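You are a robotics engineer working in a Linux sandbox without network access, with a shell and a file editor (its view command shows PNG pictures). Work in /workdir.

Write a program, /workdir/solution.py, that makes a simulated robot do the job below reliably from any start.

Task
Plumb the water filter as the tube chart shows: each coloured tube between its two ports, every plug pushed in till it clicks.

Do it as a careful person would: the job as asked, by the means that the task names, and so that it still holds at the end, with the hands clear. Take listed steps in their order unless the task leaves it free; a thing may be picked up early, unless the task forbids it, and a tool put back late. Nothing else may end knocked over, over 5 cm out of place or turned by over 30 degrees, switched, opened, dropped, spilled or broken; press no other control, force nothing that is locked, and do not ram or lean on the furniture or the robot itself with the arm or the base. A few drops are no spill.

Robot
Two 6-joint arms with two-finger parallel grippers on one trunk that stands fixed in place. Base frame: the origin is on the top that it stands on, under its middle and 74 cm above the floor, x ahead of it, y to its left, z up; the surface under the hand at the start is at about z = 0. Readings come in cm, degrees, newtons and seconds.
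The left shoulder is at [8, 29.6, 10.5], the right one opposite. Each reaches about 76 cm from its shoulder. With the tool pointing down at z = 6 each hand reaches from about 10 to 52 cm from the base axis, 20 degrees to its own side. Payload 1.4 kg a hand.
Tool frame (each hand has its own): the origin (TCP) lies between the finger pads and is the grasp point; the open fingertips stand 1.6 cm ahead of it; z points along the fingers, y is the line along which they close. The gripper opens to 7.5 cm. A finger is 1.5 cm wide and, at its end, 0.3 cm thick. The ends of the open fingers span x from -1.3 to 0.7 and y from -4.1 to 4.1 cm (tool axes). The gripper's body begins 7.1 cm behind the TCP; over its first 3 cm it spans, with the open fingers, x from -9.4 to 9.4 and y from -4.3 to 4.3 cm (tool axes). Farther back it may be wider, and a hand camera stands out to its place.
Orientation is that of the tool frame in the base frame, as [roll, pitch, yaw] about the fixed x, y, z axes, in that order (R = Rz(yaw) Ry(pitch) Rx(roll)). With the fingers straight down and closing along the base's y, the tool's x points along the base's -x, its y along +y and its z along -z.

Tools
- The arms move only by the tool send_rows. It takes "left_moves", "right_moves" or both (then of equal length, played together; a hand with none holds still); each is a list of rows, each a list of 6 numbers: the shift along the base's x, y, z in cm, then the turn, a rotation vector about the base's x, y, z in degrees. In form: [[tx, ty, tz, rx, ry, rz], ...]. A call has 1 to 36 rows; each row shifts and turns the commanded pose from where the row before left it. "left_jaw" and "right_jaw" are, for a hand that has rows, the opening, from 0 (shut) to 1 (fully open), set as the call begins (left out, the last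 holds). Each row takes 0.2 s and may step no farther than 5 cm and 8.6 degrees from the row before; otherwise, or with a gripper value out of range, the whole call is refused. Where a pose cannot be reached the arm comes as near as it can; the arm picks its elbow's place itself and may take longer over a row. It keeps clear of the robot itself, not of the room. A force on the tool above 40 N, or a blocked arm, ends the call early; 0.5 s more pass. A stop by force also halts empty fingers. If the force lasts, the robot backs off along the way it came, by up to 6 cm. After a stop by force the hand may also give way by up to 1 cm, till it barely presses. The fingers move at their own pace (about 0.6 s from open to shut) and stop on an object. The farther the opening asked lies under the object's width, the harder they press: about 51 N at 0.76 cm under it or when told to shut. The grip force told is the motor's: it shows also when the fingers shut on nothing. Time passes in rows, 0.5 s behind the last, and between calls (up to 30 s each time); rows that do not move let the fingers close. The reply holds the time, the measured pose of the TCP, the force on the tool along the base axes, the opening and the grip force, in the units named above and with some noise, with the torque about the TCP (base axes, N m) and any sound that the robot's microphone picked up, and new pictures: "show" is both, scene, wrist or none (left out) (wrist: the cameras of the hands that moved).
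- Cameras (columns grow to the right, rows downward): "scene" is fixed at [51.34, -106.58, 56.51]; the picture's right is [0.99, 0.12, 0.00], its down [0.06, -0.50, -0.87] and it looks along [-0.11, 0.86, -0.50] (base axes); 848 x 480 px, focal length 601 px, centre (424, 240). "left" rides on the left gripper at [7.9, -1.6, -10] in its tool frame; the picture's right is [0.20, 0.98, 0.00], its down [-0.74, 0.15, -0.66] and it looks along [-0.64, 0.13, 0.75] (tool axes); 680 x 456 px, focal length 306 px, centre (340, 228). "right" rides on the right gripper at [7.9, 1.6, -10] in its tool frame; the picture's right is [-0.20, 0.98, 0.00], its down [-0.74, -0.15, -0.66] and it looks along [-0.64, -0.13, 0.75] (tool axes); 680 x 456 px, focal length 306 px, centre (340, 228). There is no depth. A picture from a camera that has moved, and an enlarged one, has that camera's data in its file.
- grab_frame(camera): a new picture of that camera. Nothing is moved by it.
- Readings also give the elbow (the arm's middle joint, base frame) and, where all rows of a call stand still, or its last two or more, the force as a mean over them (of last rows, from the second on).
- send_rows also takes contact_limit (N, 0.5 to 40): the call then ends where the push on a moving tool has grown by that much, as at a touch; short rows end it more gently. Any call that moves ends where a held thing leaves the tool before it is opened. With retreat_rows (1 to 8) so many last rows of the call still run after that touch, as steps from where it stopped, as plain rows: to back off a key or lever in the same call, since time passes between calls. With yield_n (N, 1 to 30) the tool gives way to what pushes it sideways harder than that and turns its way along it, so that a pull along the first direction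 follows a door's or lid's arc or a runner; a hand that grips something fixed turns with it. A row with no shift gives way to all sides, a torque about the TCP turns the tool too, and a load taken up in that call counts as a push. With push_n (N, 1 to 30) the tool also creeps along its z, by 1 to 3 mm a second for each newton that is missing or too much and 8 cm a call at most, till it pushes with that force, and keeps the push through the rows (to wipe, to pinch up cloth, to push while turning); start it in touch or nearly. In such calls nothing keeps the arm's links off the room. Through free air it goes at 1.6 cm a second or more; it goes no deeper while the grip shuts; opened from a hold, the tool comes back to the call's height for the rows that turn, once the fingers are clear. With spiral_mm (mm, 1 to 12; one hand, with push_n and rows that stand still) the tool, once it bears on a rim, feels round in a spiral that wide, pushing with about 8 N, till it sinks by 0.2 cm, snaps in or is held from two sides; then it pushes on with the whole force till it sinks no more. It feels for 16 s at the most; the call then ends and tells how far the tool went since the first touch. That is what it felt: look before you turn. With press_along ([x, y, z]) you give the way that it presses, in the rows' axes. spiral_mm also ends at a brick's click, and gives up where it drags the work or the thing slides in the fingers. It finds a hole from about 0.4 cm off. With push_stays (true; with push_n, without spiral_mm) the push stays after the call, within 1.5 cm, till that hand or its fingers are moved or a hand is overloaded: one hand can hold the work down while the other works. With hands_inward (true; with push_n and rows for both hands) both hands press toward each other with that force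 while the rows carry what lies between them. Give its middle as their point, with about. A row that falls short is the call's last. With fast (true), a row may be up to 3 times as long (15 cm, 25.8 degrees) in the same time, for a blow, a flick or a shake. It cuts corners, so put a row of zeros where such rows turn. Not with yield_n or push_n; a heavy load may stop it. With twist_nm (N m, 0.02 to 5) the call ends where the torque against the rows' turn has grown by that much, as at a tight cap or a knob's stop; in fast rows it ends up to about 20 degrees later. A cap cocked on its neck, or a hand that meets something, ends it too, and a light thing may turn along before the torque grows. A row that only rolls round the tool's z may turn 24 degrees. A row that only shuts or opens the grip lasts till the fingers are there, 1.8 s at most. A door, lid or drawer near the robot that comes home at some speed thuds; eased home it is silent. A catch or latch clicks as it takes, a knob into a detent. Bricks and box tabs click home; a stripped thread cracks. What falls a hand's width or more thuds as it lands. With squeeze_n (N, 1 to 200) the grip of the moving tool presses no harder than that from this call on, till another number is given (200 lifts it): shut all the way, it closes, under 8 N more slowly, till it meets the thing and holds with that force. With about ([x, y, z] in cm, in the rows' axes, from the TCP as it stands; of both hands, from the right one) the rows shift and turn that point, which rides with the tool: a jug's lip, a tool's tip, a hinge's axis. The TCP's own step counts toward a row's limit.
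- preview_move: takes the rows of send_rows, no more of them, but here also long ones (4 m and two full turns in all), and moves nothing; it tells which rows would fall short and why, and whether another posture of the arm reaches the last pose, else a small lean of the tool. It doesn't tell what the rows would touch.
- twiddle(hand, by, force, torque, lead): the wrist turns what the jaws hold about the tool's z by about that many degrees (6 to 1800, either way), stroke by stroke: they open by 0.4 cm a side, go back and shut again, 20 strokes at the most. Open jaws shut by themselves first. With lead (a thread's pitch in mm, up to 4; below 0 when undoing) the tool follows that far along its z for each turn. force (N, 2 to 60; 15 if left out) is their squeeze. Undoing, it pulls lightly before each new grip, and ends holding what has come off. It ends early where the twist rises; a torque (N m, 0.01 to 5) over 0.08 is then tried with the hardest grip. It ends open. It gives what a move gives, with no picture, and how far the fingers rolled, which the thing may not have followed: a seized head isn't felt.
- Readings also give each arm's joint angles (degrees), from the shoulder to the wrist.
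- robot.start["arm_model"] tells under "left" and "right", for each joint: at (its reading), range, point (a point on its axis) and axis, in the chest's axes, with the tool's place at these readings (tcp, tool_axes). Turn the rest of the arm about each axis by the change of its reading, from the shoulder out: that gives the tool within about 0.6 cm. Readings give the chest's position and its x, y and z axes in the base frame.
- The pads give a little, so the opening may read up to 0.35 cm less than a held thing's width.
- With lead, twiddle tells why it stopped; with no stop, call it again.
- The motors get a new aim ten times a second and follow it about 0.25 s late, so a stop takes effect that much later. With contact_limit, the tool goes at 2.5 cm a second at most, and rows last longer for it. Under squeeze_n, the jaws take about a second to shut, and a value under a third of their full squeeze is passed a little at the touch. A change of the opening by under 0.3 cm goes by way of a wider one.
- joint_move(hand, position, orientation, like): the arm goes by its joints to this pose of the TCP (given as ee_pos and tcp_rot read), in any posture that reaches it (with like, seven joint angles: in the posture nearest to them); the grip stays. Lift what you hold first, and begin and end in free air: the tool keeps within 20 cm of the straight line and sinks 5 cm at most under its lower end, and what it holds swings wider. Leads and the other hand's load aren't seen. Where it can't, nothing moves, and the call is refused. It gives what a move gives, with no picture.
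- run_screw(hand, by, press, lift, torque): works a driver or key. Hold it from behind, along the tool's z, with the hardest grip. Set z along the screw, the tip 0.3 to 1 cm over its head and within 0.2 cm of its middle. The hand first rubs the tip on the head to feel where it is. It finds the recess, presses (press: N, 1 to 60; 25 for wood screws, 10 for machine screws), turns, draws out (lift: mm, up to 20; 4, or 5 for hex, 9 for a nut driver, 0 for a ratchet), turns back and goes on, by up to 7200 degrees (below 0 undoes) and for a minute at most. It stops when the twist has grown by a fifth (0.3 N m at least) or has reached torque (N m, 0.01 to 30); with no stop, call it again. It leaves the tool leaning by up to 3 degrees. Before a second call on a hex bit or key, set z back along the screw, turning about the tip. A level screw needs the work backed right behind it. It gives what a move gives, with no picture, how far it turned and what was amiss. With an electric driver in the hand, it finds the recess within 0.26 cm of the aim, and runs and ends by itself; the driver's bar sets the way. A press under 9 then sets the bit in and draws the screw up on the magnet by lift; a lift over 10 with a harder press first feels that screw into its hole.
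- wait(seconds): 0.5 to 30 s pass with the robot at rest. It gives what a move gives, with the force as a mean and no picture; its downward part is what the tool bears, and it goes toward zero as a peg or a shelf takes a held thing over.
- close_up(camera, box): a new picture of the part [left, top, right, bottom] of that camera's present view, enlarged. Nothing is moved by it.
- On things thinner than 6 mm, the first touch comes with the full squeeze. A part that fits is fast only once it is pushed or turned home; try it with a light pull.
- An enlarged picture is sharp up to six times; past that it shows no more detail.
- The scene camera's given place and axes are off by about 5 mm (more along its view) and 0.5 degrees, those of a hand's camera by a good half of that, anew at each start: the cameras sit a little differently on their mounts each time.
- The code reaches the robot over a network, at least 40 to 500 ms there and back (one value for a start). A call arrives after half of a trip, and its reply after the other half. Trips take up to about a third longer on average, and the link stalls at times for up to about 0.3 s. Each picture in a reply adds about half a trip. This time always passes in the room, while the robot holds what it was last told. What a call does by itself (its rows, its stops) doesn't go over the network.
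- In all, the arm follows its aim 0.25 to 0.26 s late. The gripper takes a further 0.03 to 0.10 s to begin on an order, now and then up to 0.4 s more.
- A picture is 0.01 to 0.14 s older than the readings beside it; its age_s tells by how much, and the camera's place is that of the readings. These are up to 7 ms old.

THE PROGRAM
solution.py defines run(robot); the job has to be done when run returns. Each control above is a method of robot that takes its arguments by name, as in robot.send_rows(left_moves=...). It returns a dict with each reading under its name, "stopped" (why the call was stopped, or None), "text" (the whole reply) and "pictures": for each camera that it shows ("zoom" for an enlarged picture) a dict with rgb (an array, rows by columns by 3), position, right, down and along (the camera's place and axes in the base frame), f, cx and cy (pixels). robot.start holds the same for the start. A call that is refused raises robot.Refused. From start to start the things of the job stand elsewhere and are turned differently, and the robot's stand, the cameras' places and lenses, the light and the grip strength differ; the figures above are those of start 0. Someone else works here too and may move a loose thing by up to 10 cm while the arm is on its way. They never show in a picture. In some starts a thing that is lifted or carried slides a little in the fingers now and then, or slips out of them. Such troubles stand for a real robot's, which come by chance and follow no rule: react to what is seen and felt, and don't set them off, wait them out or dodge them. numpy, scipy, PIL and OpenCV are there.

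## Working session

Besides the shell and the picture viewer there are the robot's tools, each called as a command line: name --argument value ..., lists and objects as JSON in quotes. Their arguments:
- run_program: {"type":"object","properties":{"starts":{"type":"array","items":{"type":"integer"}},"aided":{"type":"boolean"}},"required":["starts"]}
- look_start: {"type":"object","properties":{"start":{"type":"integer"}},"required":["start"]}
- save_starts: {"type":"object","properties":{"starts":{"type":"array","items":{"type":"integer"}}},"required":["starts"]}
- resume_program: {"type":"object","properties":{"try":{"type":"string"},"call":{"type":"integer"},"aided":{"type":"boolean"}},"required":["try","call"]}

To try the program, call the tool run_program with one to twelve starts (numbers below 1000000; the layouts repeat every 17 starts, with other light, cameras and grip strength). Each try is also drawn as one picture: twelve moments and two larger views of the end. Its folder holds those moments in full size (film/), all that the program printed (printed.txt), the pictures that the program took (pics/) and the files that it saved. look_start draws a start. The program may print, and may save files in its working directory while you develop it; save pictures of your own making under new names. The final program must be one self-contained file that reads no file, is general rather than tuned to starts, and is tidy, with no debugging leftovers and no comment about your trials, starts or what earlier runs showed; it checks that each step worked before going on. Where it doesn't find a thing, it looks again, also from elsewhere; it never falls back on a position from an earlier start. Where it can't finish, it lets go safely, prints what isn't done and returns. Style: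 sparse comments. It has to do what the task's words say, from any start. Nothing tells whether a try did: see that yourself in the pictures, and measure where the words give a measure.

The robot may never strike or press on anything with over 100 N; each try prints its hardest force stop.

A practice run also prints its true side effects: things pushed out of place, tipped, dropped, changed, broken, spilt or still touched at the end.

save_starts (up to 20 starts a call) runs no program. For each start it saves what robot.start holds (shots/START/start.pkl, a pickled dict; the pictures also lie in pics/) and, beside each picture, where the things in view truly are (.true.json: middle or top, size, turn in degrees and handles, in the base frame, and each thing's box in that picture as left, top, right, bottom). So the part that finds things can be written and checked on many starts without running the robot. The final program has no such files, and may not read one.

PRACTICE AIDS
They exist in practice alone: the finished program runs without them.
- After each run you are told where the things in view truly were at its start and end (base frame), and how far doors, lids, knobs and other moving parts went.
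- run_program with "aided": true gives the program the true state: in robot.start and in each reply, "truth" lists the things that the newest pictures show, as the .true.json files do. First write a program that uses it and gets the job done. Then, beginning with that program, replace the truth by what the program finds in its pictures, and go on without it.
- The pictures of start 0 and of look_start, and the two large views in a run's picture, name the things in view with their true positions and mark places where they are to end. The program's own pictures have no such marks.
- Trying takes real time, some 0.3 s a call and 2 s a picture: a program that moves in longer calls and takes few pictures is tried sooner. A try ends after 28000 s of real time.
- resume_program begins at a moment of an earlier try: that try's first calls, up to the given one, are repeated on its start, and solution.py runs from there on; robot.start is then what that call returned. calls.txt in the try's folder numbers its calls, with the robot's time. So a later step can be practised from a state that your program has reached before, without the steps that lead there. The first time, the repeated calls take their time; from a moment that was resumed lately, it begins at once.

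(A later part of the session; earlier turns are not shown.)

```bash
cd /workdir; cat parts/p5*.py
```

```text
# Hue and its tolerance, least saturation, and the chroma from which on a colour counts a little and fully
HUES = {'red': (3, 20, 0.25, 0.2, 0.6), 'orange': (25, 18, 0.45, 0.27, 0.65), 'yellow': (51, 22, 0.2, 0.18, 0.7),
        'green': (130, 55, 0.1, 0.05, 0.32), 'blue': (224, 22, 0.25, 0.1, 0.5)}
COLOURS = [*HUES, 'black']
RING = heading(np.arange(0, 360, 45.))[:, :2]
BALL = unit(np.stack(grid(*[[-1, -0.4, 0.4, 1]] * 3), 1))


def ramp(value, low, high):
    return np.clip((value - low) / (high - low), 0, 1)


def plate_colour(views, board):
    rim = [(x, y, 0.5) for x in np.linspace(-12, 12, 13) for y in (-20, 20)]
    rim = apply(board, rim + [(x, y, 0.5) for x in (-12.1, 12.1) for y in np.linspace(-20, 20, 13)])
    seen = np.concatenate([view.sample(view.pixels(), view.project(rim)[None])[0] for view in views])
    seen = seen[np.isfinite(seen).all(1)]
    return np.median(seen[seen.sum(1) >= np.median(seen.sum(1))], 0)


def tint(view, colour, white):
    """The view's picture in four layers: how much each pixel looks like a colour, and its balanced rgb."""
    rgb = cv2.GaussianBlur(view.rgb.astype(np.float32), (0, 0), np.clip(view.f / 700, 0.6, 2)) / np.float32(white)
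    hue, saturation, value = cv2.split(cv2.cvtColor(rgb, cv2.COLOR_RGB2HSV))
    if colour == 'black':
        like = np.clip(1.15 - np.hypot(saturation / 0.42, np.maximum(value - 0.4, 0) / 0.45), 0, 1)
    else:
        middle, tolerance, pale, weak, full = HUES[colour]
        like = (ramp(abs(wrap(hue - middle)), tolerance, 0.4 * tolerance) * ramp(saturation, pale, pale + 0.18)
                * ramp(saturation * value, weak, full))
    layers = np.dstack([like, rgb]).astype(np.float32)
    layers[view.hidden > 0] = np.nan
    return layers


def plug_outline(eye, middle, axis):
    """Points on the outlines of plugs as seen from an eye, their outward normals and their weights."""
    toward = eye - middle
    height = (toward * axis).sum(-1, keepdims=True)
    radial = toward - height * axis
    far = norm(radial)[:, None]
    u, v = unit(radial)[:, None], np.cross(axis, unit(radial))[:, None]
    graze = np.arccos(PLUG_RADIUS / np.maximum(far, PLUG_RADIUS))
    side_on = far / norm(toward)[:, None]
    flank = np.tile(np.r_[np.linspace(-0.95, 0.95, 5), -1.72], (len(middle), 2))
    arc = np.linspace(-0.85, 0.85, 8)
    facing, behind = graze * arc, np.pi + (np.pi - graze) * arc
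    phi = np.c_[graze * np.repeat([-1, 1], 6), np.where(height > PLUG_FRONT, behind, facing),
                np.where(height < -PLUG_FRONT, behind, facing)]
    along = np.c_[flank, np.full_like(facing, PLUG_FRONT), np.full_like(facing, -PLUG_FRONT - 0.03)]
    radius = np.where(along < -1.5, 0.46, PLUG_RADIUS)
    out = np.cos(phi)[..., None] * u + np.sin(phi)[..., None] * v
    points = middle[:, None] + along[..., None] * axis[:, None] + radius[..., None] * out
    tangent = np.cross(axis[:, None], out)
    tangent[:, :12] = axis[:, None]
    normal = unit(np.cross(tangent, points - eye))
    normal *= np.sign((normal * (points - middle[:, None])).sum(-1, keepdims=True))
    weight = np.ones_like(phi)
    weight[:, :12] = np.where(flank < -1.5, ramp(side_on, 0.72, 0.85), side_on)
    weight[:, 20:] = 1 - ramp(side_on, 0.25, 0.5) * np.maximum(abs(np.sin(phi[:, 20:])) < 0.7, ramp(side_on, 0.6, 0.8))
    return points, normal, weight


def plug_match(shots, middle, axis, blur):
    """How well plugs at these poses fit each of the tinted views (about 1 at best)."""
    scores = []
    for view, layers in shots:
        eye = view.camera[:3, 3]
        points, normal, weight = plug_outline(eye, middle, axis)
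        pixel = norm(middle.mean(0) - eye) / view.f
        edge = 0
        for depth in (max(blur, 1.6 * pixel), max(0.4 * blur, 0.8 * pixel)):
            inner, outer = (view.sample_at(layers, points + k * depth * normal) for k in (-1, 1))
            step = np.minimum(abs(inner - outer)[..., 1:].max(-1) / 0.25, 1)
            edge = edge + np.nan_to_num(0.35 * (inner - outer)[..., 0] + 0.15 * step * (0.3 + 0.7 * inner[..., 0]), nan=0.1)
        spine = middle[:, None] + np.array([-3.2, -2.6, -2.0, -1.0, 0, 0.8, 1.9, 2.35])[:, None] * axis[:, None]
        seen = view.sample_at(layers, spine)
        like, stem = np.nan_to_num(seen[..., 0], nan=0.4), seen[:, 6:, 1:]
        grey = np.nan_to_num(ramp(np.ptp(stem, axis=2), 0.16, 0.06) * ramp(stem.mean(2), 0.4, 0.6), nan=0.3)
        side_on = ramp(norm(np.cross(unit(eye - middle), axis)), 0.3, 0.6)
        scores.append(0.7 * (edge * weight).sum(1) / weight.sum(1) + 0.1 * like[:, 3:6].mean(1)
                      + 0.12 * side_on * (like[:, :3].mean(1) + (grey - like[:, 6:]).mean(1)))
    return np.array(scores)


def fit_plug(shots, middle, axis, spread, frame=np.eye(3), pull=0.0):
    """The best plug near a guess, within a spread of shifts and turns in a frame; and its match in each view."""
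    rng = np.random.default_rng(1)
    mean, cover = np.zeros(6), np.eye(6)

    def placed(v):
        return middle + (v * spread)[:, :3] @ frame.T, turn((v * spread)[:, 3:] @ frame.T) @ axis

    for blur in (0.35, 0.25, 0.2, 0.15, 0.12, 0.1, 0.08, 0.07, 0.06):
        v = rng.multivariate_normal(mean, cover, 200)
        elite = v[np.argsort(pull * (v * v).sum(1) - plug_match(shots, *placed(v), blur).mean(0))[:22]]
        mean, cover = elite.mean(0), 0.15 * cover + 1.2 * (elite - mean).T @ (elite - mean) / len(elite)
    middle, axis = placed(mean[None])
    return middle[0], axis[0], plug_match(shots, middle, axis, 0.25)[:, 0]


def sharp_edges(view):
    """Two layers with the cosine and sine of twice the direction of each sharp edge, strong or faint."""
    size = view.f / 1480
    light = np.log(view.rgb.astype(np.float32) + 25)
    light = 3 * light - 2 * light.mean(2, keepdims=True)
    light = cv2.GaussianBlur(light, (0, 0), 1.2 * size) - cv2.GaussianBlur(light, (0, 0), 4 * size)
    slope = (cv2.Sobel(light, -1, 1, 0) + 1j * cv2.Sobel(light, -1, 0, 1)) * size / 8
    energy = (abs(slope) ** 2).sum(2)
    edges = (slope ** 2).sum(2) / (cv2.GaussianBlur(energy, (0, 0), 3 * size) + 0.3 * energy + 1e-4)
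    return np.dstack([edges.real, edges.imag]).astype(np.float32)


def rim_pattern(view, middle, axis, closing):
    """Pixels on the rims of plugs seen from behind between the fingers, and the edges to be expected there."""
    along, radius = np.repeat([[PLUG_REAR, PLUG_REAR, -1.19, 1.09], [0.42, 0.48, 0.745, 0.745]], 36, 1)
    phi = np.radians(np.arange(144) * 10.)[:, None]
    across = unit(np.cross(axis, closing))[:, None]
    out = np.cos(phi) * across + np.sin(phi) * np.cross(axis[:, None], across)
    points = middle[:, None] + along[:, None] * axis[:, None] + radius[:, None] * out
    bore, neck, shoulder, front = np.split((unit(view.camera[:3, 3] - points) * out).sum(-1), 4, 1)
    weight = np.c_[0.7 + 0 * bore, 1 + 0 * neck, ramp(shoulder, 0.015, -0.015) + 0.4 * ramp(shoulder, 0.02, 0.06),
                   ramp(front, -0.015, 0.015)] * (abs(np.sin(phi[:, 0])) * radius < 0.63) / 36
    uv = view.project(points)
    x, y = unit(view.project(points + 0.01 * np.cross(axis[:, None], out)) - uv).transpose(2, 0, 1)
    return uv, weight[..., None] * np.stack([y * y - x * x, -2 * x * y], -1)


def held_plug(view, tool, grip):
    """How a plug sits in the fingers (middle and axis in the tool's axes), and how well that matches."""
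    R, pivot = tool[:3, :3], grip[0] - 1.2 * grip[1]
    ways = np.array([np.cross([0, 1, 0], grip[1]), [0, 1, 0], unit(pivot - apply(inverse(tool), view.camera[:3, 3]))])
    scale = view.project(apply(tool, pivot + ways[:2])) - view.project(apply(tool, pivot))
    edges, best = sharp_edges(view), np.zeros(5)

    def placed(v):
        axis = turn(v[:, 3:] @ ways[1::-1]) @ grip[1]
        return pivot + v[:, :3] @ ways + 1.2 * axis, axis

    for size, counts in ((1, (18, 9, 1, 14, 0)), (0.4, (3, 3, 2, 3, 3)), (0.2, (2, 2, 2, 2, 2))):
        steps = [size * step * np.arange(-n, n + 1) for step, n in zip((0.033, 0.033, 0.5, 1.5, 1.5), counts)]
        shifts, poses = np.stack(grid(*steps[:2], 0, 0, 0), 1), best + np.stack(grid(0, 0, *steps[2:]), 1)
        middle, axis = placed(poses)
        blurred = cv2.GaussianBlur(edges, (0, 0), (0.6 + 1.4 * size) * view.f / 1480)
        match = np.array([np.einsum('spk,pk->s', view.sample(blurred, uv + (shifts[:, :2] @ scale)[:, None], 0), pattern)
                          for uv, pattern in zip(*rim_pattern(view, apply(tool, middle), axis @ R.T, R[:, 1]))])
        tried = (poses[:, None] + shifts).reshape(-1, 5)
        k = (match.ravel() - 0.02 * ((tried / [0.3, 0.15, 0.6, 8, 2]) ** 2).sum(1)).argmax()
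        best = tried[k]
    return tuple(part[0] for part in placed(best[None])), match.ravel()[k]


def likeness_at(shots, points):
    """Each view's likeness at the points (rows, columns, 3); nan where it doesn't see them."""
    return np.array([view.sample_at(layers[..., 0], points) for view, layers in shots])


def average(values, axis=0):
    return np.nansum(values, axis) / (np.isfinite(values).sum(axis) + 0.1)


def plug_spots(shots, points, count, combine):
    """Those of the points (rows, columns, 3) where the colour is as thick as a plug and no thicker."""
    points = points[combine(likeness_at(shots, points)) > 0.35]
    points = points[::1 + len(points) // 30000]
    if not len(points):
        return []
    thick = []
    for view, layers in shots:
        uv, scale = view.project(points), view.f / norm(points - view.camera[:3, 3])[:, None, None]
        core, around = (view.sample(layers[..., 0], uv[:, None] + r * scale * RING) for r in (0.55, 1.5))
        thick.append(np.sort(core, 1)[:, :4].mean(1) + 0 * core.sum(1) - np.sort(np.nan_to_num(around, nan=0.4), 1)[:, :5].mean(1))
    thick, spots = combine(np.array(thick) + 0 * likeness_at(shots, points[None])[:, 0]), []
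    while len(spots) < count and thick.max() > 0.12:
        spots.append(points[thick.argmax()])
        thick[norm(points - spots[-1]) < 1.2] = 0
    return spots


def distinct(found, least):
    plugs = []
    for middle, axis, score in sorted(found, key=lambda plug: -plug[2]):
        if score > least and all(1.3 < norm(middle - other[0]) < 20 and score > 0.7 * other[2] for other in plugs):
            plugs.append((middle, axis, score))
    return plugs[:2]


def table_grid(centre, reach, step, height):
    x, y = np.meshgrid(*[np.arange(-reach, reach, step)] * 2, indexing='ij')
    return np.stack([x + centre[0], y + centre[1], np.full_like(x, height)], -1)


def lying_plugs(shots, centre, reach, least=0.45):
    """The one or two plugs that lie on the table, as (middle, axis, match)."""
    found = []
    for spot in plug_spots(shots, table_grid(centre, reach, 0.3, PLUG_RADIUS), 6, average):
        near = sorted((s for s in shots if s[0].sees(spot)), key=lambda s: norm(s[0].camera[:3, 3] - spot))[:3]
        if near:
            yaw, along = grid(np.arange(0, 360, 12.), [-0.7, 0, 0.7])
            middles = spot + along[:, None] * heading(yaw)
            k = plug_match(near, middles, heading(yaw), 0.35).mean(0).argmax()
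            middle, axis, match = fit_plug(near, middles[k], heading(yaw[k]), [0.3, 0.3, 0, 0, 0, 8])
            found.append((middle, axis, match.mean()))
    return distinct(found, least)


def raised_plugs(shots, room, centre, reach, hanging):
    """The loose plugs near a point, in any pose, that two views or more show."""
    space = np.concatenate([table_grid(centre, reach, 0.35, z) for z in np.arange(0.75, 10.5, 0.35)])
    found, rng = [], np.random.default_rng(2)

    def fits(middles, axes):
        inside = room.firm_distance(middles[:, None] + np.array([-1, 0.8, 2.2])[:, None] * axes[:, None]) - [0.4, 0.4, -0.2]
        return np.minimum(inside.min(1), 0) + 0.1 * hanging * (-axes[:, 2] - 1) - 0.3 * np.maximum(middles[:, 2] - 9.5, 0)

    for spot in plug_spots(shots, space, 6, lambda v: np.sort(np.nan_to_num(v, nan=0.3), 0)[-2:][0]):
        axes = unit(rng.normal(size=(900, 3)) - hanging * UP)
        middles = spot + rng.uniform(-1, 1, (900, 1)) * axes
        k = (plug_match(shots, middles, axes, 0.35).mean(0) + 0.5 * fits(middles, axes)).argmax()
        middle, axis, match = fit_plug(shots, middles[k], axes[k], [0.3, 0.3, 0.3, 8, 8, 8])
        found.append((middle, axis, np.sort(match)[-2:][0] + 0.5 * fits(middle[None], axis[None])[0]))
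    return distinct(found, 0.33)


def tube_trace(shots, plugs):
    """Points, a centimetre or so apart, on the lying tube that starts at these plugs."""
    points = table_grid(plugs[0][0], 22, 0.25, TUBE_RADIUS + 0.1)
    like = average(likeness_at(shots, points)).astype(np.float32)
    ridge = like - cv2.morphologyEx(like, cv2.MORPH_OPEN, np.ones((11, 11))) > 0.3
    parts = ndimage.label(ndimage.binary_dilation(ridge, iterations=2))[0]
    own = parts[np.min([norm(points - middle + 2 * axis) for middle, axis, _ in plugs], 0) < 1]
    points = points[ridge & np.isin(parts, own[own > 0])]
    return points[np.unique(np.round(points / 1.2), axis=0, return_index=True)[1]]


def chart_points(u, w):
    lean = np.radians(CHART_LEAN)
    return np.stack([w * np.sin(lean), u, 0.2 + w * np.cos(lean)], -1)


def read_chart(views, board, white):
    """The chart's pose and the two ports that it gives each colour; or None."""
    dots = chart_points(0.78 * PORT_XYZ[:, 1], 0.69 * PORT_XYZ[:, 0] + 18.06)
    patch = chart_points(*(0.4 * np.r_[[[0, 0]], RING[::2]]).T) - chart_points(*np.zeros(2))
    spots = (dots[:, None] + patch).reshape(-1, 3)
    views = [view for view in views if apply(inverse(board), view.camera[:3, 3])[0] < 15]
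    shots = [[(view, tint(view, colour, white)[..., :1].copy()) for view in views] for colour in COLOURS]

    def colours(places):
        points = apply(board @ pose(turn(places[:, 2:] * UP), places * [1, 1, 0]), spots)
        seen = np.array([average(likeness_at(s, points)) for s in shots])
        return seen.reshape(len(COLOURS), len(places), 12, -1).mean(3)

    def score(places):
        like = colours(places)
        return like.max(0).mean(1) + np.sort(like, 2)[..., -2:].mean((0, 2))

    places = np.stack(grid(np.arange(12, 28, 0.8), np.arange(-15, 15, 0.8), np.arange(-15, 16, 3.)), 1)
    for size in (1, 0.4):
        places = places[score(places).argmax()] + size * np.stack(grid(*[np.linspace(-1, 1, 7)] * 3), 1) * [0.6, 0.6, 2]
    best = places[score(places).argmax()]
    like = colours(best[None])[:, 0]
    ports = {colour: np.flatnonzero(like.argmax(0) == k) for k, colour in enumerate(COLOURS)}
    if like.max(0).min() < 0.3 or any(len(pair) != 2 for pair in ports.values()):
        return None
    return board @ flat_pose(*best), ports


def filter_view(view, room):
    """A copy of a view that knows what the filter covers, with the plugs that are in place hidden."""
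    view, eye = copy.copy(view), view.camera[:3, 3]
    view.hidden, view.depth = view.hidden.copy(), np.full(view.hidden.shape, 999, np.float32)
    balls = np.concatenate([np.c_[np.linspace(row[:3], row[3:6], 12), np.full(12, row[6] - 0.1)] for row in room.filter_rods()])
    for ball in balls[np.argsort(-norm(balls[:, :3] - eye))]:
        if (ball[:3] - eye) @ view.camera[:3, 2] > 2 * ball[3]:
            hull = cv2.convexHull(view.project(ball[:3] + ball[3] * BALL).astype(np.int32))
            cv2.fillConvexPoly(view.depth, hull, float(norm(ball[:3] - eye)))
    for k in room.plugged:
        seat = apply(room.cal.board, PORT_XYZ[k])
        view.hide(np.r_[seat + 0.5 * UP + 0.95 * BALL, seat + 2.4 * UP + 0.9 * BALL])
    return view


def table_view(view, room):
    """A copy of a view with the filter, the chart and the robot hidden."""
    view = copy.copy(view)
    view.hidden = view.hidden.copy()
    view.hide(apply(room.cal.board, np.stack(grid([-12.5, 12.5], [-20.5, 20.5], [0, 0.5]), 1)))
    for row in np.concatenate([room.filter_rods(), room.robot]):
        view.hide(np.maximum(np.r_[row[:3] + row[6] * BALL, row[3:6] + row[6] * BALL], [-99, -99, 0]))
    if room.chart is not None:
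        face = chart_points(*grid([-CHART_HALF, CHART_HALF], np.linspace(0, CHART_HEIGHT, 9)))
        view.hide(apply(room.chart, face), 2)
    return view
```

```bash
cd /workdir; cat parts/p6*.py
```

```text
SLANT, PLUMB = np.float64(-45), np.float64(90)
OPEN, AJAR, NARROW, LIFT = 3.4, 3.0, 2.6, 12.0
FIRST, SECOND = (3.5, 3.9), (1.5, 3.0)  # how far over and behind its port a first and a second plug arrive
ON_CREST, HANGING = 8.5, 5.0  # the heights at which the free plug of a half plugged tube rests
STEM = PLUG_TIP - PLUG_FRONT
FINGERTIPS = np.array([(x, y, 1.6) for x in (0.55, -0.3) for y in (-0.85, 0.85)])
BEARINGS = np.arange(0, 360, 10.)


def usual_grip(theta):
    """A plug's middle and axis in the tool's axes; one that can be pushed in is held by its rear."""
    t = np.radians(theta)
    axis, pad = np.stack([np.sin(t), 0 * t, np.cos(t)], -1), np.array([0.05, 0, 1.0])
    return pad + ((abs(theta) < 55) * (1.3 - axis @ pad))[..., None] * axis, axis


def slant_of(grip):
    return np.degrees(np.arctan2(grip[1][..., 0], grip[1][..., 2]))


def grip_of(tool, middle, axis):
    """How the fingers hold a plug that they have closed on."""
    return apply(inverse(tool), middle) * [1, 0, 1], unit(axis @ tool[:3, :3] * [1, 0, 1])


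def holding(grip, middle, axis, closing):
    """Tool poses that bring a held plug to a place, with the fingers closing along a direction."""
    R = tool_axes(axis, closing, slant_of(grip))
    return pose(R, middle - (R @ grip[0][..., None])[..., 0])


def spun(axis, theta, spin):
    """The line of closing that is level, with the fingers pointing down, when spin is 0."""
    across = unit(np.cross(axis, UP) + [1e-6, 0, 0]) * np.sign(theta)[..., None]
    spin = np.radians(spin)[..., None]
    return np.cos(spin) * across + np.sin(spin) * np.cross(axis, across)


def grasps(middle, axis, theta, spin=0.0):
    T = holding(usual_grip(theta), middle, axis, spun(axis, theta, spin))
    return shifted(T, np.maximum(0.1 - apply(T, FINGERTIPS)[..., 2].min(-1), 0)[..., None] * UP)


def drawn_back(T, axis, back, up):
    """The tool moved away from a plug, across its axis."""
    return shifted(T, np.asarray(back)[..., None] * np.cross(axis, T[..., :3, 1]) + np.asarray(up)[..., None] * UP)


def u_line(middle, axis, side, length):
    """Points along a tube in its rest shape, from one plug's tip round to the other's."""
    back = np.array([-PLUG_TIP, 2, length / 2, length - 2, length, length - 2, length / 2, 2, -PLUG_TIP])
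    across = U_WIDTH * np.array([0, 0, 0, 0, 0.5, 1, 1, 1, 1])
    return middle[..., None, :] - back[:, None] * axis[..., None, :] + across[:, None] * side[..., None, :]


def hanging_line(middle, axis, side, length):
    """The like for a tube that is held by one plug; its far half hangs from the bend, down to the table."""
    bend = middle + length * unit(-axis - 0.27 * norm(axis[..., :2])[..., None] * UP)
    leg = unit(0.9 * axis - UP)
    line = np.stack([middle + PLUG_TIP * axis, middle - 2 * axis, (middle - length * axis + 2 * bend + 3 * middle) / 6, bend,
                     *(bend + 4.2 * side + k * leg for k in (2, length / 2, length, length + 4.5))], -2)
    return np.maximum(line, [-999, -999, PLUG_RADIUS])


def densify(line, parts=3):
    steps = np.arange((line.shape[-2] - 1) * parts + 1) / parts
    return np.maximum(1 - abs(steps[:, None] - np.arange(line.shape[-2])), 0) @ line


def plug_rod(middle, axis):
    return rods([middle + 0.9 * axis, middle - 0.8 * axis], PLUG_RADIUS)


def arch_rods(a, b, axis, length):
    """The space in and under a tube from an upright plug at a to a plug at b, whose end makes the last two rods."""
    span = (b - a) * [1, 1, 0]
    rise = np.sqrt(max(length ** 2 - 0.2 * norm(span) ** 2, 16))
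    level = np.array([[0.4], [0.6], [0.82], [1]])
    lean = -axis * [1, 1, 0] * 0.25 / max(norm(axis[:2]), 0.25)
    middle = (a + b) / 2 + rise * (level * UP + level ** 1.3 * lean)
    half = np.array([[0.44], [0.36], [0.22], [0.02]]) * span + np.array([[0.3], [0.6], [1.1], [0.4]]) * unit(span)
    return np.concatenate([rods([a, *(middle - half), *(middle + half)[::-1]], 0.7),
                           np.c_[middle - half, middle + half, np.full(4, 0.3)][:3],
                           rods([middle[0] + half[0], b], 0.5), plug_rod(b, axis)])


def ease(room, poses, gap, ignore=(), enough=36, bonus=0.0):
    """How comfortable each sequence of tool poses is: about 1 at best, below -5 if it is not possible.

    The most promising ones are tried till enough are found.
    """
    q = room.cal.reading(poses)
    limber = np.minimum(joint_room(q).min(-1) - 4, 12) / 20
    for T in room.mishaps:
        bonus = bonus - 0.5 * (norm(apply(poses[:, 0], MARKS) - apply(T, MARKS)).max(1) < 3.5)
    order = np.argsort(-limber - bonus)
    order, rated = order[limber[order] > 0][:300], np.full(len(q), -9.0)
    for part in np.array_split(order, 1 + len(order) // 20):
        firm, soft = room.clearances(q[part].reshape(-1, 6), gap, ignore).reshape(q[part].shape[:2] + (2,)).min(1).T
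        rated[part] = np.where(firm < -0.25, -9, limber[part] + 1.5 * np.minimum(firm, 0.2) + 0.3 * np.minimum(soft, 0.6)
                               + 0.4 * np.minimum(soft + 0.6, 0))
        if (rated > 0).sum() >= enough:
            break
    return rated + bonus


def port_ease(room, port, grip, colour, hover):
    """The ease of pushing a held plug into a port and leaving it, for each bearing."""
    seated = holding(grip, port + PLUG_FRONT * UP, -UP, room.across(BEARINGS))
    poses = [seated, *(drawn_back(seated, -UP, *step) for step in ((0, hover[0] + STEM), (hover[1], hover[0] + STEM), (4, 1)))]
    return ease(room, np.stack(poses, 1), 2.2, (colour,))


def withdrawal(T, axis, back, early, late, parts):
    """Poses by which the hand draws back from a standing plug, rising at once or toward the end."""
    return np.stack([drawn_back(T, axis, back * part, early * (1 - np.exp(-back * part / 1.4)) + late * part ** 2)
                     for part in parts], -3)


def way_out(room, T, axis, gap):
    """The best such way that ends clear of the tubes."""
    back, early, late = grid([4., 5.5, 7, 9], [0., 1, 2, 3.2], [0.5, 2, 4])
    poses = withdrawal(T, axis, back, early, late, (0.1, 0.2, 0.35, 0.5, 0.7, 1))
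    q = room.cal.reading(poses)
    free = room.clearances(q.reshape(-1, 6), gap).reshape(q.shape[:2] + (2,))
    rated = (5 * np.minimum(free[..., 0], 0.5).mean(1) + 3 * np.minimum(free[..., 0].min(1), 0)
             + 0.5 * np.minimum(free[..., 1], 0).mean(1) + np.minimum(free[:, -1].min(1), 1.2)
             - 0.05 * np.hypot(back, early + late) + 0.5 * np.minimum(joint_room(q).min(1) - 3, 0))
    return poses[rated.argmax()]


def lift_of(plug):
    return max(PORT_TOP + PLUG_TIP + SECOND[0] - plug[0][2], 0.8) * UP


def second_grasp(room, colour, seat, plug, length, ends):
    """The best way to take a hanging plug to a port, whose ease is given for each slant.

    Gives its rating, the slant and spin of the grasp, and the bearing at the port.
    """
    room = copy.copy(room)
    room.tubes = {**room.tubes, colour: np.r_[arch_rods(seat, *plug[:2], length)[:-2], plug_rod(seat, -UP)]}
    theta, spin = grid(list(ends), BEARINGS)
    T = grasps(plug[0], plug[1], theta, spin)
    twist = angle(T[:, None, :3, 1] * [1, 1, 0], room.across(BEARINGS))
    then = np.array([ends[t] for t in theta]) - (twist / 90) ** 2
    way = withdrawal(T, plug[1], 5., np.clip(7.8 - plug[0][2], 0, 3), 1., (0, 0.2, 0.45, 1))
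    rated = ease(room, np.concatenate([way, shifted(T, lift_of(plug))[:, None]], 1), AJAR, enough=40,
                 bonus=then.max(1) - abs(theta + 36) / 100)
    k = rated.argmax()
    return rated[k], theta[k], spin[k], BEARINGS[then[k].argmax()]


def end_ease(room, port, colour):
    return {theta: port_ease(room, port, usual_grip(theta), colour, SECOND) for theta in np.arange(-45, -14, 5.)}


def rest_places(room, seat, away):
    """Where the free plug may come to rest beside a seated one: on a cartridge's crest, or hanging lower."""
    x, y, _ = apply(inverse(room.cal.board), seat + 4.3 * away)
    crest = CARTRIDGES[abs(CARTRIDGES - y).argmin()]
    off = abs(y - crest) if abs(x) < 6.8 else 9
    places = [(x, y, ON_CREST)] * int(off < 1.2) + [(x, y + max(3 - off, 0) * np.sign(y - crest), HANGING)] * int(off > 0.5)
    return apply(room.cal.board, places)


def first_ports(room, colour, ports, length):
    """For either side (along the tool's y) that the other plug may be on: a rating, a port and a bearing."""
    places = apply(room.cal.board, PORT_XYZ[ports])
    ends, best = [end_ease(room, place, colour) for place in places], {}
    for k in (0, 1):
        seat, first = places[k] + PLUG_FRONT * UP, port_ease(room, places[k], usual_grip(SLANT), colour, FIRST)
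        for side in (1, -1):
            away = side * room.across(BEARINGS)
            crowd = room.tube_distance(densify(u_line(seat, -UP, away, length)), (colour,)).min(1)
            rated = first + 0.3 * np.minimum(crowd - 2, 0) - (angle(away, places[1 - k] - places[k]) / 80) ** 2
            rests = [rest_places(room, seat, direction) for direction in away]
            promise = rated + 0.2 * np.array([rest[:, 2].mean() for rest in rests])
            for j in [j for j in np.argsort(-promise)[:3] if rated[j] > -2]:
                axis = unit(-UP - 0.15 * away[j])
                then = [max(second_grasp(room, colour, seat, (rest, axis), length, ends[1 - k])[0], -3) for rest in rests[j]]
                best[side] = max(best.get(side, (-9,)), (rated[j] + np.mean(then), ports[k], BEARINGS[j]))
    return best


def pick_ways(T, lift):
    return np.stack([T, shifted(T, 5 * UP), shifted(T, lift * UP)], -3)


def finger_room(plug, closing, others, gap):
    """The opening and the sideways shift that keep the fingers off other plugs."""
    sides = np.full(2, gap / 2)
    for other in others:
        offset = other[0] - plug[0]
        if abs(offset @ plug[1]) < 2.6:
            k = int(offset @ closing > 0)
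            sides[k] = np.clip(abs(offset @ closing) / 2 - 0.15, 0.85, sides[k])
    return sides.sum(), (sides[1] - sides[0]) / 2 * closing


def places_to_lay(room, colour, length, side, start, theta):
    """Free places (midway between the plugs), directions, tool poses and ratings for a tube to be picked at a slant."""
    x, y, yaw = grid(np.arange(-20, 75, 2.5), np.arange(-90, 35, 2.5), np.arange(0, 360, 10.))
    centre = np.stack([x, y, np.full_like(x, PLUG_RADIUS)], 1)
    keep = np.maximum(room.overhang(centre), room.overhang(centre - length * heading(yaw)) - 3) < 0
    keep[keep] = np.repeat(room.firm_distance(centre[::36], False) > 4, 36)[keep]
    centre, yaw = centre[keep], yaw[keep]
    for swing in (10, -10):
        middle = centre - side * U_WIDTH / 2 * heading(yaw + 90)
        q = room.cal.reading(pick_ways(grasps(middle, heading(yaw + swing), theta), 9))
        keep = (joint_room(q).min(1) > 6) & ((theta == SLANT) | (abs(q[:, 0, 5]) < 70))
        centre, yaw, middle = centre[keep], yaw[keep], middle[keep]
    line = densify(u_line(middle, heading(yaw), side * heading(yaw + 90), length), 2)
    firm = room.firm_distance(line, False).min(1)
    rated = 0.3 * (np.minimum(np.minimum(firm, room.tube_distance(line, (colour,)).min(1) + 0.5), 3.5) - 3.5)
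    rated -= (norm(centre - start) + norm(centre - room.cal.board[:3, 3])) / 150
    picks = np.concatenate([pick_ways(grasps(middle, heading(yaw + swing), theta), 9)[:, ::2] for swing in (10, -10)], 1)
    return [values[firm > 1.5] for values in (centre, yaw, picks, rated - (theta != SLANT))]


def lay_way(room, colour, grip, places):
    """The rating and the tool pose for laying down a tube; its other plug is on the grip's side grip[2]."""
    centre, yaw, picks, rated = (np.repeat(values, 3, 0) for values in places)
    theta, axis = slant_of(grip), heading(yaw)
    closing = spun(axis, theta, np.tile([0., -20, 20], len(places[0])))
    dip = np.radians(max(-SLANT - abs(theta), 0) if theta < 0 else max(60 - theta, 0))
    T = holding(grip, centre - grip[2] * U_WIDTH / 2 * spun(axis, theta, 0.0) + (0.15 + PLUG_TIP * np.sin(dip)) * UP,
                np.cos(dip) * axis - np.sin(dip) * UP, closing)
    T = shifted(T, np.maximum(0.25 - apply(T, FINGERTIPS)[..., 2].min(-1), 0)[:, None] * UP)
    ways, rated = pick_ways(T, LIFT), rated - 0.8 * abs(closing[:, 2])
    keep = joint_room(room.cal.reading(ways)).min(1) > 4
    if not keep.any():
        return -9, None
    rated = ease(room, np.concatenate([ways[keep], picks[keep]], 1), 2.6, (colour,), 12, rated[keep])
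    return rated.max(), T[keep][rated.argmax()]


def pick_options(room, colour, plugs):
    """Ways to take a plug of a free tube: rating, side of the other plug, plug, slant, spin and the other plugs."""
    options = []
    for plug in plugs:
        others = [other for other in plugs if other is not plug] or [(room.tubes[colour][:, :3].mean(0),)]
        for low, high in ((60, 95), (100, 115), (120, 135), (-130, -100), (-95, -75), (-70, -15), (SLANT, SLANT)):
            theta, spin = grid(np.arange(low, high + 1, 5.), np.arange(-180, 180, 7.5))
            T = grasps(plug[0], plug[1], theta, spin)
            askew = abs(T[:, 2, 1]) + np.maximum(T[:, 2, 2] + 0.3, 0)
            bonus = -2 * askew - abs(abs(theta) - 90) / 150 + 0.1 * min(plug[2] - 0.6, 0)
            rated = ease(room, pick_ways(T, 9)[askew < 0.7], NARROW, (colour,), 5, bonus[askew < 0.7])
            if rated.size and rated.max() > -5:
                k = np.flatnonzero(askew < 0.7)[rated.argmax()]
                options.append((rated.max(), np.sign(T[k, :3, 1] @ (others[0][0] - plug[0])), plug, theta[k], spin[k], others))
    return sorted(options, key=lambda option: -option[0])


def turning_pick(room, colour, options, places):
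    """The best of these ways to take a tube that lets it be laid at one of the places; or None."""
    best, choice = -5, None
    for option in options:
        if option[0] + 0.5 > best:
            rating = option[0] + lay_way(room, colour, (*usual_grip(option[3]), option[1]), places)[0]
            best, choice = (rating, option) if rating > best else (best, choice)
    return choice


def vantage(room, now, gap, points, slopes, distances, apart=(), ignore=(), wide=False):
    """A posture near `now` from which the hand's camera sees these points, and not as the eyes `apart` do.

    With wide, they may lie toward a side of the picture.
    """
    bearing, slope, distance = grid(np.arange(0, 360, 15.), slopes, distances)
    toward = -(np.sin(np.radians(slope))[:, None] * heading(bearing) + np.cos(np.radians(slope))[:, None] * UP)
    eyes = points.mean(0) - distance[:, None] * toward
    sight = points[:, None, None] + np.arange(1.5, 18)[:, None] * unit(eyes - points[:, None])[:, :, None]
    cost = 200 * ramp(room.distance(sight, ignore).min(2), 0.6, 0).mean(0) + 3 * (distance - min(distances))
    for eye in apart:
        cost += 8 * np.maximum(55 - angle(toward, points.mean(0) - eye), 0)
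    k, roll, aside = grid(np.arange(len(eyes)), np.arange(0, 360, 20.), [0, -0.5, 0.5] if wide else [0])
    R = turn(toward[k] * roll[:, None]) @ turn_onto(unit([0, -0.36, 1] + aside[:, None] * [1, 0.1, 0]), toward[k])
    q = room.cal.reading(pose(R, eyes[k]) @ inverse(room.cal.mount))
    order = np.flatnonzero(joint_room(q) > 6)
    order = order[np.argsort((cost[k] + norm((q - now) * [1.5, 1, 1, 1, 1, 0.7]))[order])][:1500]
    for part in np.array_split(order, 1 + len(order) // 30):
        good = room.clearance(q[part], gap) > 2
        if good.any():
            return q[part[good.argmax()]]
    raise Setback('there is no place to look from')
```

```bash
cd /workdir; cat parts/p7*.py
```

```text
SURVEY = np.array([(-10, -15, 92, 85, 130, -95), (25, -15, 92, 85, 135, -100), (45, -5, 85, 85, 130, -95),
                   (0, -25, 105, 84, 90, 0), (-50, -15, 92, 85, 45, 100), (-20, -15, 92, 85, 50, 95),
                   (15, -15, 92, 85, 45, 100)], float)


class Tube:
    def __init__(self, colour, ports):
        self.colour, self.ports, self.seated = colour, ports, []
        self.length = 16.0
        self.place = None
        self.rests = None  # where the free plug may be once the other is seated
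        self.plan = None
        self.misses = self.turns = 0


class Job:
    def __init__(self, robot):
        self.arm = Arm(robot)
        self.room, self.cal = self.arm.room, self.arm.cal
        self.white, self.tubes = None, []
        self.held = None  # the plug's middle and axis in the tool's axes, and the side of the other plug

    def port(self, index):
        return apply(self.cal.board, PORT_XYZ[index])

    def shots(self, tube, views):
        return [(view, tint(view, tube.colour, self.white)) for view in views]

    def survey(self):
        """Parks the left arm, and finds the filter, the chart and the tubes."""
        arm, views, chart = self.arm, [], None
        left, right = arm.posture('left'), arm.posture()
        arm.follow([left, np.r_[left[0], -15, 110, 80, 90, 0], PARKED], 'left')
        arm.follow([right, np.r_[right[0], -20, 100, 82, 90, 0]], gap=0)
        for swing in (0, 12, -12):
            for q in SURVEY + [swing, 0, 0, 0, 0, 0]:
                if arm.follow([arm.posture(), q]):
                    raise Setback('the arm was stopped while looking round')
                views.append(arm.look())
            if calibrate(self.cal, views):
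                self.white = plate_colour(views, self.cal.board)
                chart = read_chart(views, self.cal.board, self.white)
            if chart:
                break
        else:
            raise Setback('the filter and its chart could not be made out')
        self.room.chart = chart[0]
        self.tubes = sorted((Tube(*item) for item in chart[1].items()), key=lambda tube: -PORT_XYZ[tube.ports, 1].sum())
        views = [table_view(view, self.room) for view in views]
        for tube in self.tubes:
            shots = self.shots(tube, views)
            plugs = lying_plugs(shots, self.cal.board[:3, 3], 54)
            if plugs:
                self.note_lying(tube, plugs, tube_trace(shots, plugs))
                reach = norm(self.room.tubes[tube.colour][:, :3] - plugs[0][0]).max()
                tube.length = reach - 0.7 if 9 < reach < 20 else tube.length
        self.room.span_table()

    def note_lying(self, tube, plugs, trace=()):
        tube.place = np.mean([plug[0] for plug in plugs], 0)
        parts = [plug_rod(*plug[:2]) for plug in plugs]
        if len(trace):
            parts.append(np.c_[trace, trace, np.full(len(trace), 0.5)])
        else:
            parts += [rods([middle, middle - tube.length * axis], 0.5) for middle, axis, _ in plugs]
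        self.room.tubes[tube.colour] = np.concatenate(parts)

    def look_at(self, points, slopes, distances, *more):
        arm = self.arm
        arm.travel(vantage(self.room, arm.posture(), arm.gap, np.atleast_2d(points), slopes, distances, *more))
        view = arm.look()
        self.follow_filter(view)
        return view

    def follow_filter(self, view):
        """Keeps up with the filter, should it have been moved; tells whether this view shows where it is."""
        empty, board = np.setdiff1d(np.arange(len(PORTS)), list(self.room.plugged)).astype(int), self.cal.board
        ports, eye = self.port(empty), view.camera[:3, 3]
        due = (view.sees(ports[:, None] + np.c_[RING, np.zeros(8)]).all(1) & (angle(eye - ports, UP) < 55)).sum()
        if due < 2:
            return False
        for reach in (0.5, 1.7, None):
            guess = board if reach else (find_board(view, board) or [None])[0]
            moved, agree = (None, 0) if guess is None else match_board(view, guess, empty, reach or 0.5)
            if agree >= max(2, due / 2) or (reach == 0.5 and agree >= due / 3):
                break
        else:
            return False
        change = moved @ inverse(board)
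        if norm(apply(change, ports) - ports).min() > 0.3 and agree > 1:
            self.cal.board = moved
            for tube in self.tubes:
                tube.plan = None if norm(moved[:3, 3] - board[:3, 3]) > 1.5 else tube.plan
                if tube.seated:
                    parts, tube.rests = self.room.tubes[tube.colour], apply(change, tube.rests)
                    parts[:, :6] = apply(change, parts[:, :6].reshape(-1, 3)).reshape(-1, 6)
        return True

    def search_spots(self, tube):
        x, y = grid(np.arange(-10, 80, 18.), np.arange(-80, 40, 18.))
        spots = np.stack([x, y, np.full_like(x, 2)], 1)
        spots = spots[(self.room.overhang(spots) < 8) & (self.room.firm_distance(spots) > 0)]
        if tube.place is None:
            return spots
        return np.r_[[tube.place], spots[np.argsort(norm(spots - tube.place))]]

    def find_free(self, tube):
        """The plugs of a tube that is in no port: where it was last, or else anywhere on the table."""
        for k, spot in enumerate(self.search_spots(tube)):
            try:
                view = self.look_at(spot, (0., 15, 30), (30, 36) if k else (22, 26, 30))
                shots = self.shots(tube, [table_view(view, self.room)])
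                plugs = lying_plugs(shots, spot, 20)
                if plugs and (k or len(plugs) < 2 or norm(plugs[0][0] - spot) > 7):
                    spot = plugs[0][0]
                    view = self.look_at(spot, (0., 15, 30), (22, 26, 30))
                    shots = self.shots(tube, [table_view(view, self.room)])
                    plugs = lying_plugs(shots, spot, 16)
                if plugs and tube.misses < 2:
                    self.note_lying(tube, plugs, tube_trace(shots, plugs))
                    return plugs
                if plugs or self.room.firm_distance(spot, False) < 8:
                    plugs = self.find_raised(tube, [plugs[0][0] if plugs else spot * [1, 1, 0] + 4 * UP], 14, [view])
                if plugs:
                    self.note_lying(tube, plugs)
                    return plugs
            except Setback:
                continue
        raise Setback('it is nowhere to be seen')

    def find_raised(self, tube, spots, reach, views=()):
        """The loose plugs near these spots, in any pose, from two views or more."""
        views, spots = [filter_view(view, self.room) for view in views], np.array(spots)
        centre, near = spots.mean(0), reach < 10
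        for sure in (None, 0.58, 0.5, 0.44)[len(views):]:
            eyes = [view.camera[:3, 3] for view in views]
            view = self.look_at(np.r_[spots + 0.8 * UP, spots - 0.8 * UP], (30., 40, 52) if near else (15., 30, 45),
                                (20, 24, 29) if near else (26, 31, 36), eyes, [tube.colour], near)
            views.append(filter_view(view, self.room))
            if sure:
                plugs = raised_plugs(self.shots(tube, views), self.room, centre, reach, bool(tube.seated))
                if plugs and plugs[0][2] > sure - 0.1 * (tube.colour == 'black'):
                    return plugs
                spots = np.array([plug[0] for plug in plugs]) if plugs else spots
        return []

    def confirm(self, tube, plug, closing, lies):
        """Takes a last look at a plug from near by; gives its middle and axis."""
        view, (middle, axis) = self.arm.look(), plug[:2]
        steep = angle(view.camera[:3, 3] - middle, -axis) > 40
        frame = np.stack([axis, closing, np.cross(axis, closing)], 1)
        spread = [0.35 if steep else 0.05, 0.35, 0, 0, 0, 4] if lies else [0.03, 0.15, 0.15, 0, 0, 0]
        *seen, match = fit_plug(self.shots(tube, [view]), middle, axis, spread, frame, pull=0.005)
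        if match[0] < 0.28 and tube.misses % 2 == 0:
            raise Setback('its plug is not where it was')
        return seen if lies and match[0] > 0.35 else (middle, axis)

    def close_on(self, T, middle, axis, side):
        arm = self.arm
        arm.settle(T, apply(inverse(T), middle), 3)
        if not 1.1 < arm.grip(0) < 1.6:
            raise Setback('the fingers missed its plug')
        self.held = (*grip_of(arm.tool, middle, axis), side)

    def take(self, tube, plug, theta, spin, others):
        """Takes a plug of a free tube from above."""
        closing, T = spun(plug[1], theta, spin), grasps(*plug[:2], theta, spin)
        roomy = abs(closing[2]) < 0.2 and self.room.distance(plug[0] + np.array([[-2], [2]]) * closing, [tube.colour]).min() > 0.8
        gap, shift = finger_room(plug, closing, others, OPEN if roomy else NARROW)
        self.arm.travel(self.cal.reading(shifted(T, shift + 5 * UP)), gap)
        middle, axis = self.confirm(tube, plug, closing, abs(plug[1][2]) < 0.1 and plug[0][2] < 1)
        T = shifted(grasps(middle, axis, theta, spin), shift)
        self.arm.slide(shifted(T, 0.7 * UP))
        self.close_on(T, middle, axis, np.sign((others[0][0] - middle) @ closing))

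    def take_hanging(self, tube, plug, theta, spin):
        T = grasps(*plug[:2], theta, spin)
        way = way_out(self.room, T, plug[1], AJAR)[::-1]
        self.arm.travel(self.cal.reading(way[0]), AJAR)
        self.confirm(tube, plug, T[:3, 1], False)
        self.arm.slide(*way[1:], T, contact_limit=14)
        self.close_on(T, *plug[:2], 0)

    def load(self, tube):
        """The points that a carried tube fills, for poses of the tool."""
        middle, axis, side = self.held

        def points(tool):
            return densify(hanging_line(apply(tool, middle), tool[:, :3, :3] @ axis, side * tool[:, :3, 1], tube.length))

        return points

    def still_holds(self):
        if not 1.05 < self.arm.gap < 1.6:
            raise Setback('it slipped from the fingers')

    def lift(self, tube):
        """Lifts the hand straight up, as far as it reaches."""
        heights = np.arange(0, LIFT + 1 - self.arm.tool[2, 3] + PLUG_RADIUS)
        poses = shifted(self.arm.tool, heights[:, None] * UP)
        self.arm.slide(*poses[joint_room(self.cal.reading(poses)) > 2][-1:], step=2)
        self.room.tubes.pop(tube.colour, None)
        self.still_holds()

    def lay_down(self, tube, T):
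        arm = self.arm
        arm.travel(self.cal.reading(shifted(T, LIFT * UP)), load=self.load(tube))
        self.still_holds()
        arm.slide(shifted(T, 0.6 * UP))
        arm.settle(T, tries=2)
        middle, axis, side = self.held
        middle, axis = apply(T, middle), unit(T[:3, :3] @ axis * [1, 1, 0])
        self.note_lying(tube, [(middle + k * side * U_WIDTH * T[:3, 1], axis, 1) for k in (0, 1)])
        arm.grip(2.6)
        self.held = None
        arm.slide(shifted(T, 6 * UP), step=2)

    def places(self, tube, start, anyhow):
        """Where a tube may be laid to be picked at the slant, or (with anyhow) else from straight above."""
        side = max(tube.plan, key=tube.plan.get)
        places = [places_to_lay(self.room, tube.colour, tube.length, side, start, theta) for theta in (SLANT, PLUMB)[:1 + anyhow]]
        return [np.concatenate(values) for values in zip(*places)]

    def first_plug(self, tube):
        """Takes a plug of a free tube to its port, or else lays the tube so that this can be done."""
        plugs = self.find_free(tube)
        tube.plan = tube.plan or first_ports(self.room, tube.colour, tube.ports, tube.length)
        if not tube.plan:
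            raise Setback('its ports are out of reach')
        options, top = pick_options(self.room, tube.colour, plugs), max(tube.plan.values())[0]
        for rating, side, plug, theta, spin, others in options:
            if theta == SLANT and abs(spin) < 10 and rating > -0.3 and tube.plan.get(side, (-9,))[0] > top - 0.3 - 0.15 * tube.turns:
                self.take(tube, plug, theta, spin, others)
                self.lift(tube)
                _, port, bearing = tube.plan[side]
                self.arm.travel(self.cal.reading(self.over(self.port(port), bearing, *FIRST)), load=self.load(tube))
                self.seat(tube, port, bearing, FIRST)
                return
        places = self.places(tube, tube.place, tube.turns % 2 == 0)
        option = turning_pick(self.room, tube.colour, options, places)
        if option is None:
            raise Setback('it lies out of reach')
        self.take(tube, *option[2:])
        self.lift(tube)
        self.put_back(tube, places)
        tube.turns += 1

    def put_back(self, tube, places):
        rating, T = lay_way(self.room, tube.colour, self.held, places)
        if rating < -5:
            raise Setback('there is no place to lay it')
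        self.lay_down(tube, T)

    def second_plug(self, tube):
        arm, room = self.arm, self.room
        plugs = self.find_raised(tube, tube.rests, 7) or self.find_raised(tube, [self.seat_of(tube)], 24)
        if not plugs:
            raise Setback('its second plug is not to be seen')
        plug, seat, port = plugs[0], self.seat_of(tube), np.setdiff1d(tube.ports, tube.seated)[0]
        tube.rests = plug[0][None]
        room.tubes[tube.colour] = arch_rods(seat, *plug[:2], tube.length)
        ends = end_ease(room, self.port(port), tube.colour)
        rating, theta, spin, bearing = second_grasp(room, tube.colour, seat, plug, tube.length, ends)
        if rating < -5:
            raise Setback('its second plug is out of reach')
        self.take_hanging(tube, plug, theta, spin)
        arm.slide(shifted(arm.tool, lift_of(plug)), self.over(self.port(port), bearing, *SECOND))
        self.seat(tube, port, bearing, SECOND)

    def seat_of(self, tube):
        return self.port(tube.seated[0]) + PLUG_FRONT * UP

    def tip(self):
        return self.held[0] + PLUG_TIP * self.held[1]

    def over(self, hole, bearing, height, back=0.0):
        """The tool's pose with the held plug upright and its tip this high over a hole."""
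        T = holding((self.tip(), self.held[1]), hole + height * UP, -UP, self.room.across(bearing))
        return drawn_back(T, -UP, back, 0)

    def depth(self):
        return PORT_TOP - apply(self.arm.tool, self.tip())[2]

    def sight_hole(self, tube, port):
        """Where the port's hole is seen from just behind it; the tube may hide it from one side."""
        arm, start, before = self.arm, self.arm.tool, self.port(port)
        for aside in (0, 1.8, -1.8):
            if aside:
                arm.slide(shifted(start, aside * start[:3, 1] + 0.5 * UP))
            view = arm.look()
            pixels = locate_ports(view, before[None], 0.6)[1]
            if len(pixels):
                return view.on_level(pixels[0], PORT_TOP)
            if self.follow_filter(view) and norm(self.port(port) - before) > 0.5:
                break
        if not tube.misses or norm(self.port(port) - before) > 1.5:
            raise Setback('its port is not where it was')
        return self.port(port)

    def measure_grip(self, tube):
        self.still_holds()
        view = self.arm.close_up(apply(self.arm.tool, self.held[0]), 2.4)
        grip, match = held_plug(view, self.cal.tool(view.q), self.held)
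        if match > 0.8:
            self.held = (*grip, self.held[2])
        elif tube.misses % 2 == 0:
            raise Setback('its plug sits badly in the fingers')

    def seat(self, tube, port, bearing, hover):
        """Feels the held plug into a port, pushes it home and lets go."""
        arm, room = self.arm, self.room
        for _ in range(3):
            hole = self.sight_hole(tube, port)
            self.measure_grip(tube)
            rated = port_ease(room, hole, self.held, tube.colour, hover) - (wrap(BEARINGS - bearing) / 18) ** 2
            if rated.max() < -3:
                raise Setback('its plug is too far askew in the fingers')
            bearing = BEARINGS[rated.argmax()]
            arm.slide(self.over(hole, bearing, hover[0]), self.over(hole, bearing, 0.7))
            found = self.find_hole(hole, bearing)
            if found is not None and self.push_home(found, bearing):
                break
            arm.slide(self.over(hole, bearing, hover[0]), self.over(hole, bearing, *hover))
        else:
            raise Setback('its plug did not go in')
        arm.grip(AJAR)
        tube.seated.append(port)
        seat, away = self.seat_of(tube), self.held[2] * room.across(bearing)
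        tube.rests = rest_places(room, seat, away) if len(tube.seated) < 2 else hole[None] + PLUG_FRONT * UP
        tube.misses, self.held = 0, None
        room.tubes[tube.colour] = arch_rods(seat, tube.rests[0], unit(-UP - 0.15 * away), tube.length)
        way = way_out(room, arm.tool, -UP, arm.gap)
        room.plugged.add(port)
        arm.slide(*way)

    def find_hole(self, hole, bearing):
        """Pokes round where a hole should be till the stem sinks in; gives the place, or None."""
        arm, tip = self.arm, self.tip()
        ahead, aside = self.room.across(bearing + np.array([90, 0]))
        x, y = grid(*[np.arange(-0.7, 0.71, 0.07)] * 2)
        spots, odds = hole + x[:, None] * ahead + y[:, None] * aside, (1 + (x / 0.2) ** 2 + (y / 0.16) ** 2) ** -2
        catch = np.exp(-(norm(spots[:, None] - spots) / 0.2) ** 2)
        aim, arm.clicks, rim = hole, 0, 9
        for _ in range(6):
            above, below = self.over(aim, bearing, 0.5), self.over(aim, bearing, -0.45)
            arm.settle(above, tip, 2)
            arm.press(tip, (shifted(above, (arm.tool[2, 3] - above[2, 3]) * UP), 0, 0), (below, 0, 3), (below, 0, 1), (below, -8, 2))
            depth = self.depth()
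            rim = min(rim, depth)
            if depth > min(0.7, rim + 0.5) or arm.clicks:
                return aim
            self.still_holds()
            odds *= 1 - 0.9 * np.exp(-(norm((spots - apply(arm.tool, tip) - 0.15 * ahead)[:, :2]) / 0.19) ** 4)
            aim = spots[(catch @ odds).argmax()]
            arm.press(tip, (shifted(above, 0.3 * UP), 0, 3), (self.over(aim, bearing, 0.7), 0, 2))
        return None

    def push_home(self, hole, bearing):
        """Pushes a plug whose stem is in its hole till it clicks; tells whether it then stands a light pull."""
        arm, seated = self.arm, self.over(hole, bearing, -STEM)
        for force in (21, 26, 30):
            if not arm.clicks:
                arm.press(self.tip(), (seated, -force, 4))
        pushed = max(self.depth(), STEM + 0.3)
        for force in (6, 10, 14):
            arm.press(self.tip(), (seated, force, 5))
            risen = pushed - self.depth()
            if risen > 1.5 or arm.lifted_by < -3:
                break
        arm.press(self.tip(), (seated, 0, 2))
        self.still_holds()
        return risen < 1.5 and arm.clicks > 0

    def hang_back(self, tube):
        """Brings a second plug back beside the first, onto a cartridge if there is one."""
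        arm, seat = self.arm, self.seat_of(tube)
        here = apply(arm.tool, self.held[0])
        toward = azimuth(tube.rests[0] - seat) + np.arange(-60, 61, 5.)
        rests = np.concatenate([rest_places(self.room, seat, heading(a))[-1:] for a in toward])
        rest = rests[(norm(rests - tube.rests[0]) - 2 * rests[:, 2]).argmin()]
        arm.slide(*(shifted(arm.tool, step) for step in (2 * UP, (rest - here) * [1, 1, 0] + 2 * UP)))
        tube.rests = rest[None]
        arm.slide(shifted(arm.tool, (max(rest[2], 7) - here[2] - 2) * UP), contact_limit=4)

    def let_go(self, tube):
        """Puts down what the hand holds and gets the hand clear."""
        arm = self.arm
        try:
            if self.held is not None and arm.gap > 1:
                if tube.seated:
                    self.hang_back(tube)
                else:
                    self.lift(tube)
                    self.put_back(tube, self.places(tube, arm.tool[:3, 3], True))
                    return
        except Setback:
            pass
        if self.held is not None and not tube.seated:
            tube.place = arm.tool[:3, 3] * [1, 1, 0] + PLUG_RADIUS * UP
        self.held = None
        arm.grip(3.0)
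        arm.back_off()

    def step(self, tube):
        try:
            self.second_plug(tube) if tube.seated else self.first_plug(tube)
        except Setback as setback:
            print(f'{tube.colour} tube: {setback}')
            tube.misses += 1
            tube.plan = None
            self.room.mishaps.append(self.arm.tool)
            self.let_go(tube)
            if tube.misses % 2 == 0 or 'port' in str(setback):
                self.inspect()

    def inspect(self):
        """Looks over the filter, and takes ports that are empty off the list of those done."""
        for y in (10, -10):
            try:
                view = self.look_at(apply(self.cal.board, [0, y, PORT_TOP + 1]), (0., 15, 30, 45), (30, 36, 42), (), COLOURS, True)
            except Setback:
                continue
            empty = set(locate_ports(view, self.port(np.arange(len(PORTS))), 0.3)[0])
            self.room.plugged -= empty
            for tube in self.tubes:
                if set(tube.seated) & empty:
                    print(f'{tube.colour} tube: a plug has come out')
                    tube.place, tube.seated = self.seat_of(tube), [port for port in tube.seated if port not in empty]

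    def plumb(self):
        for _ in range(2):
            for tube in self.tubes:
                tube.misses, steps = 0, 0
                while len(tube.seated) < 2 and tube.misses < 6 and steps < 14:
                    self.step(tube)
                    steps += 1
            self.inspect()
            if all(len(tube.seated) == 2 for tube in self.tubes):
                return


def run(robot):
    job = Job(robot)
    try:
        job.survey()
        job.plumb()
    except (Setback, robot.Refused) as setback:
        print(f'Stopped: {setback}')
    for tube in job.tubes:
        missing = [PORT_NAMES[port] for port in tube.ports if port not in tube.seated]
        if missing:
            print(f'Not done: the {tube.colour} tube is not plugged into {" and ".join(missing)}')
    if job.tubes and all(len(tube.seated) == 2 for tube in job.tubes):
        print('All tubes are plugged in.')
```

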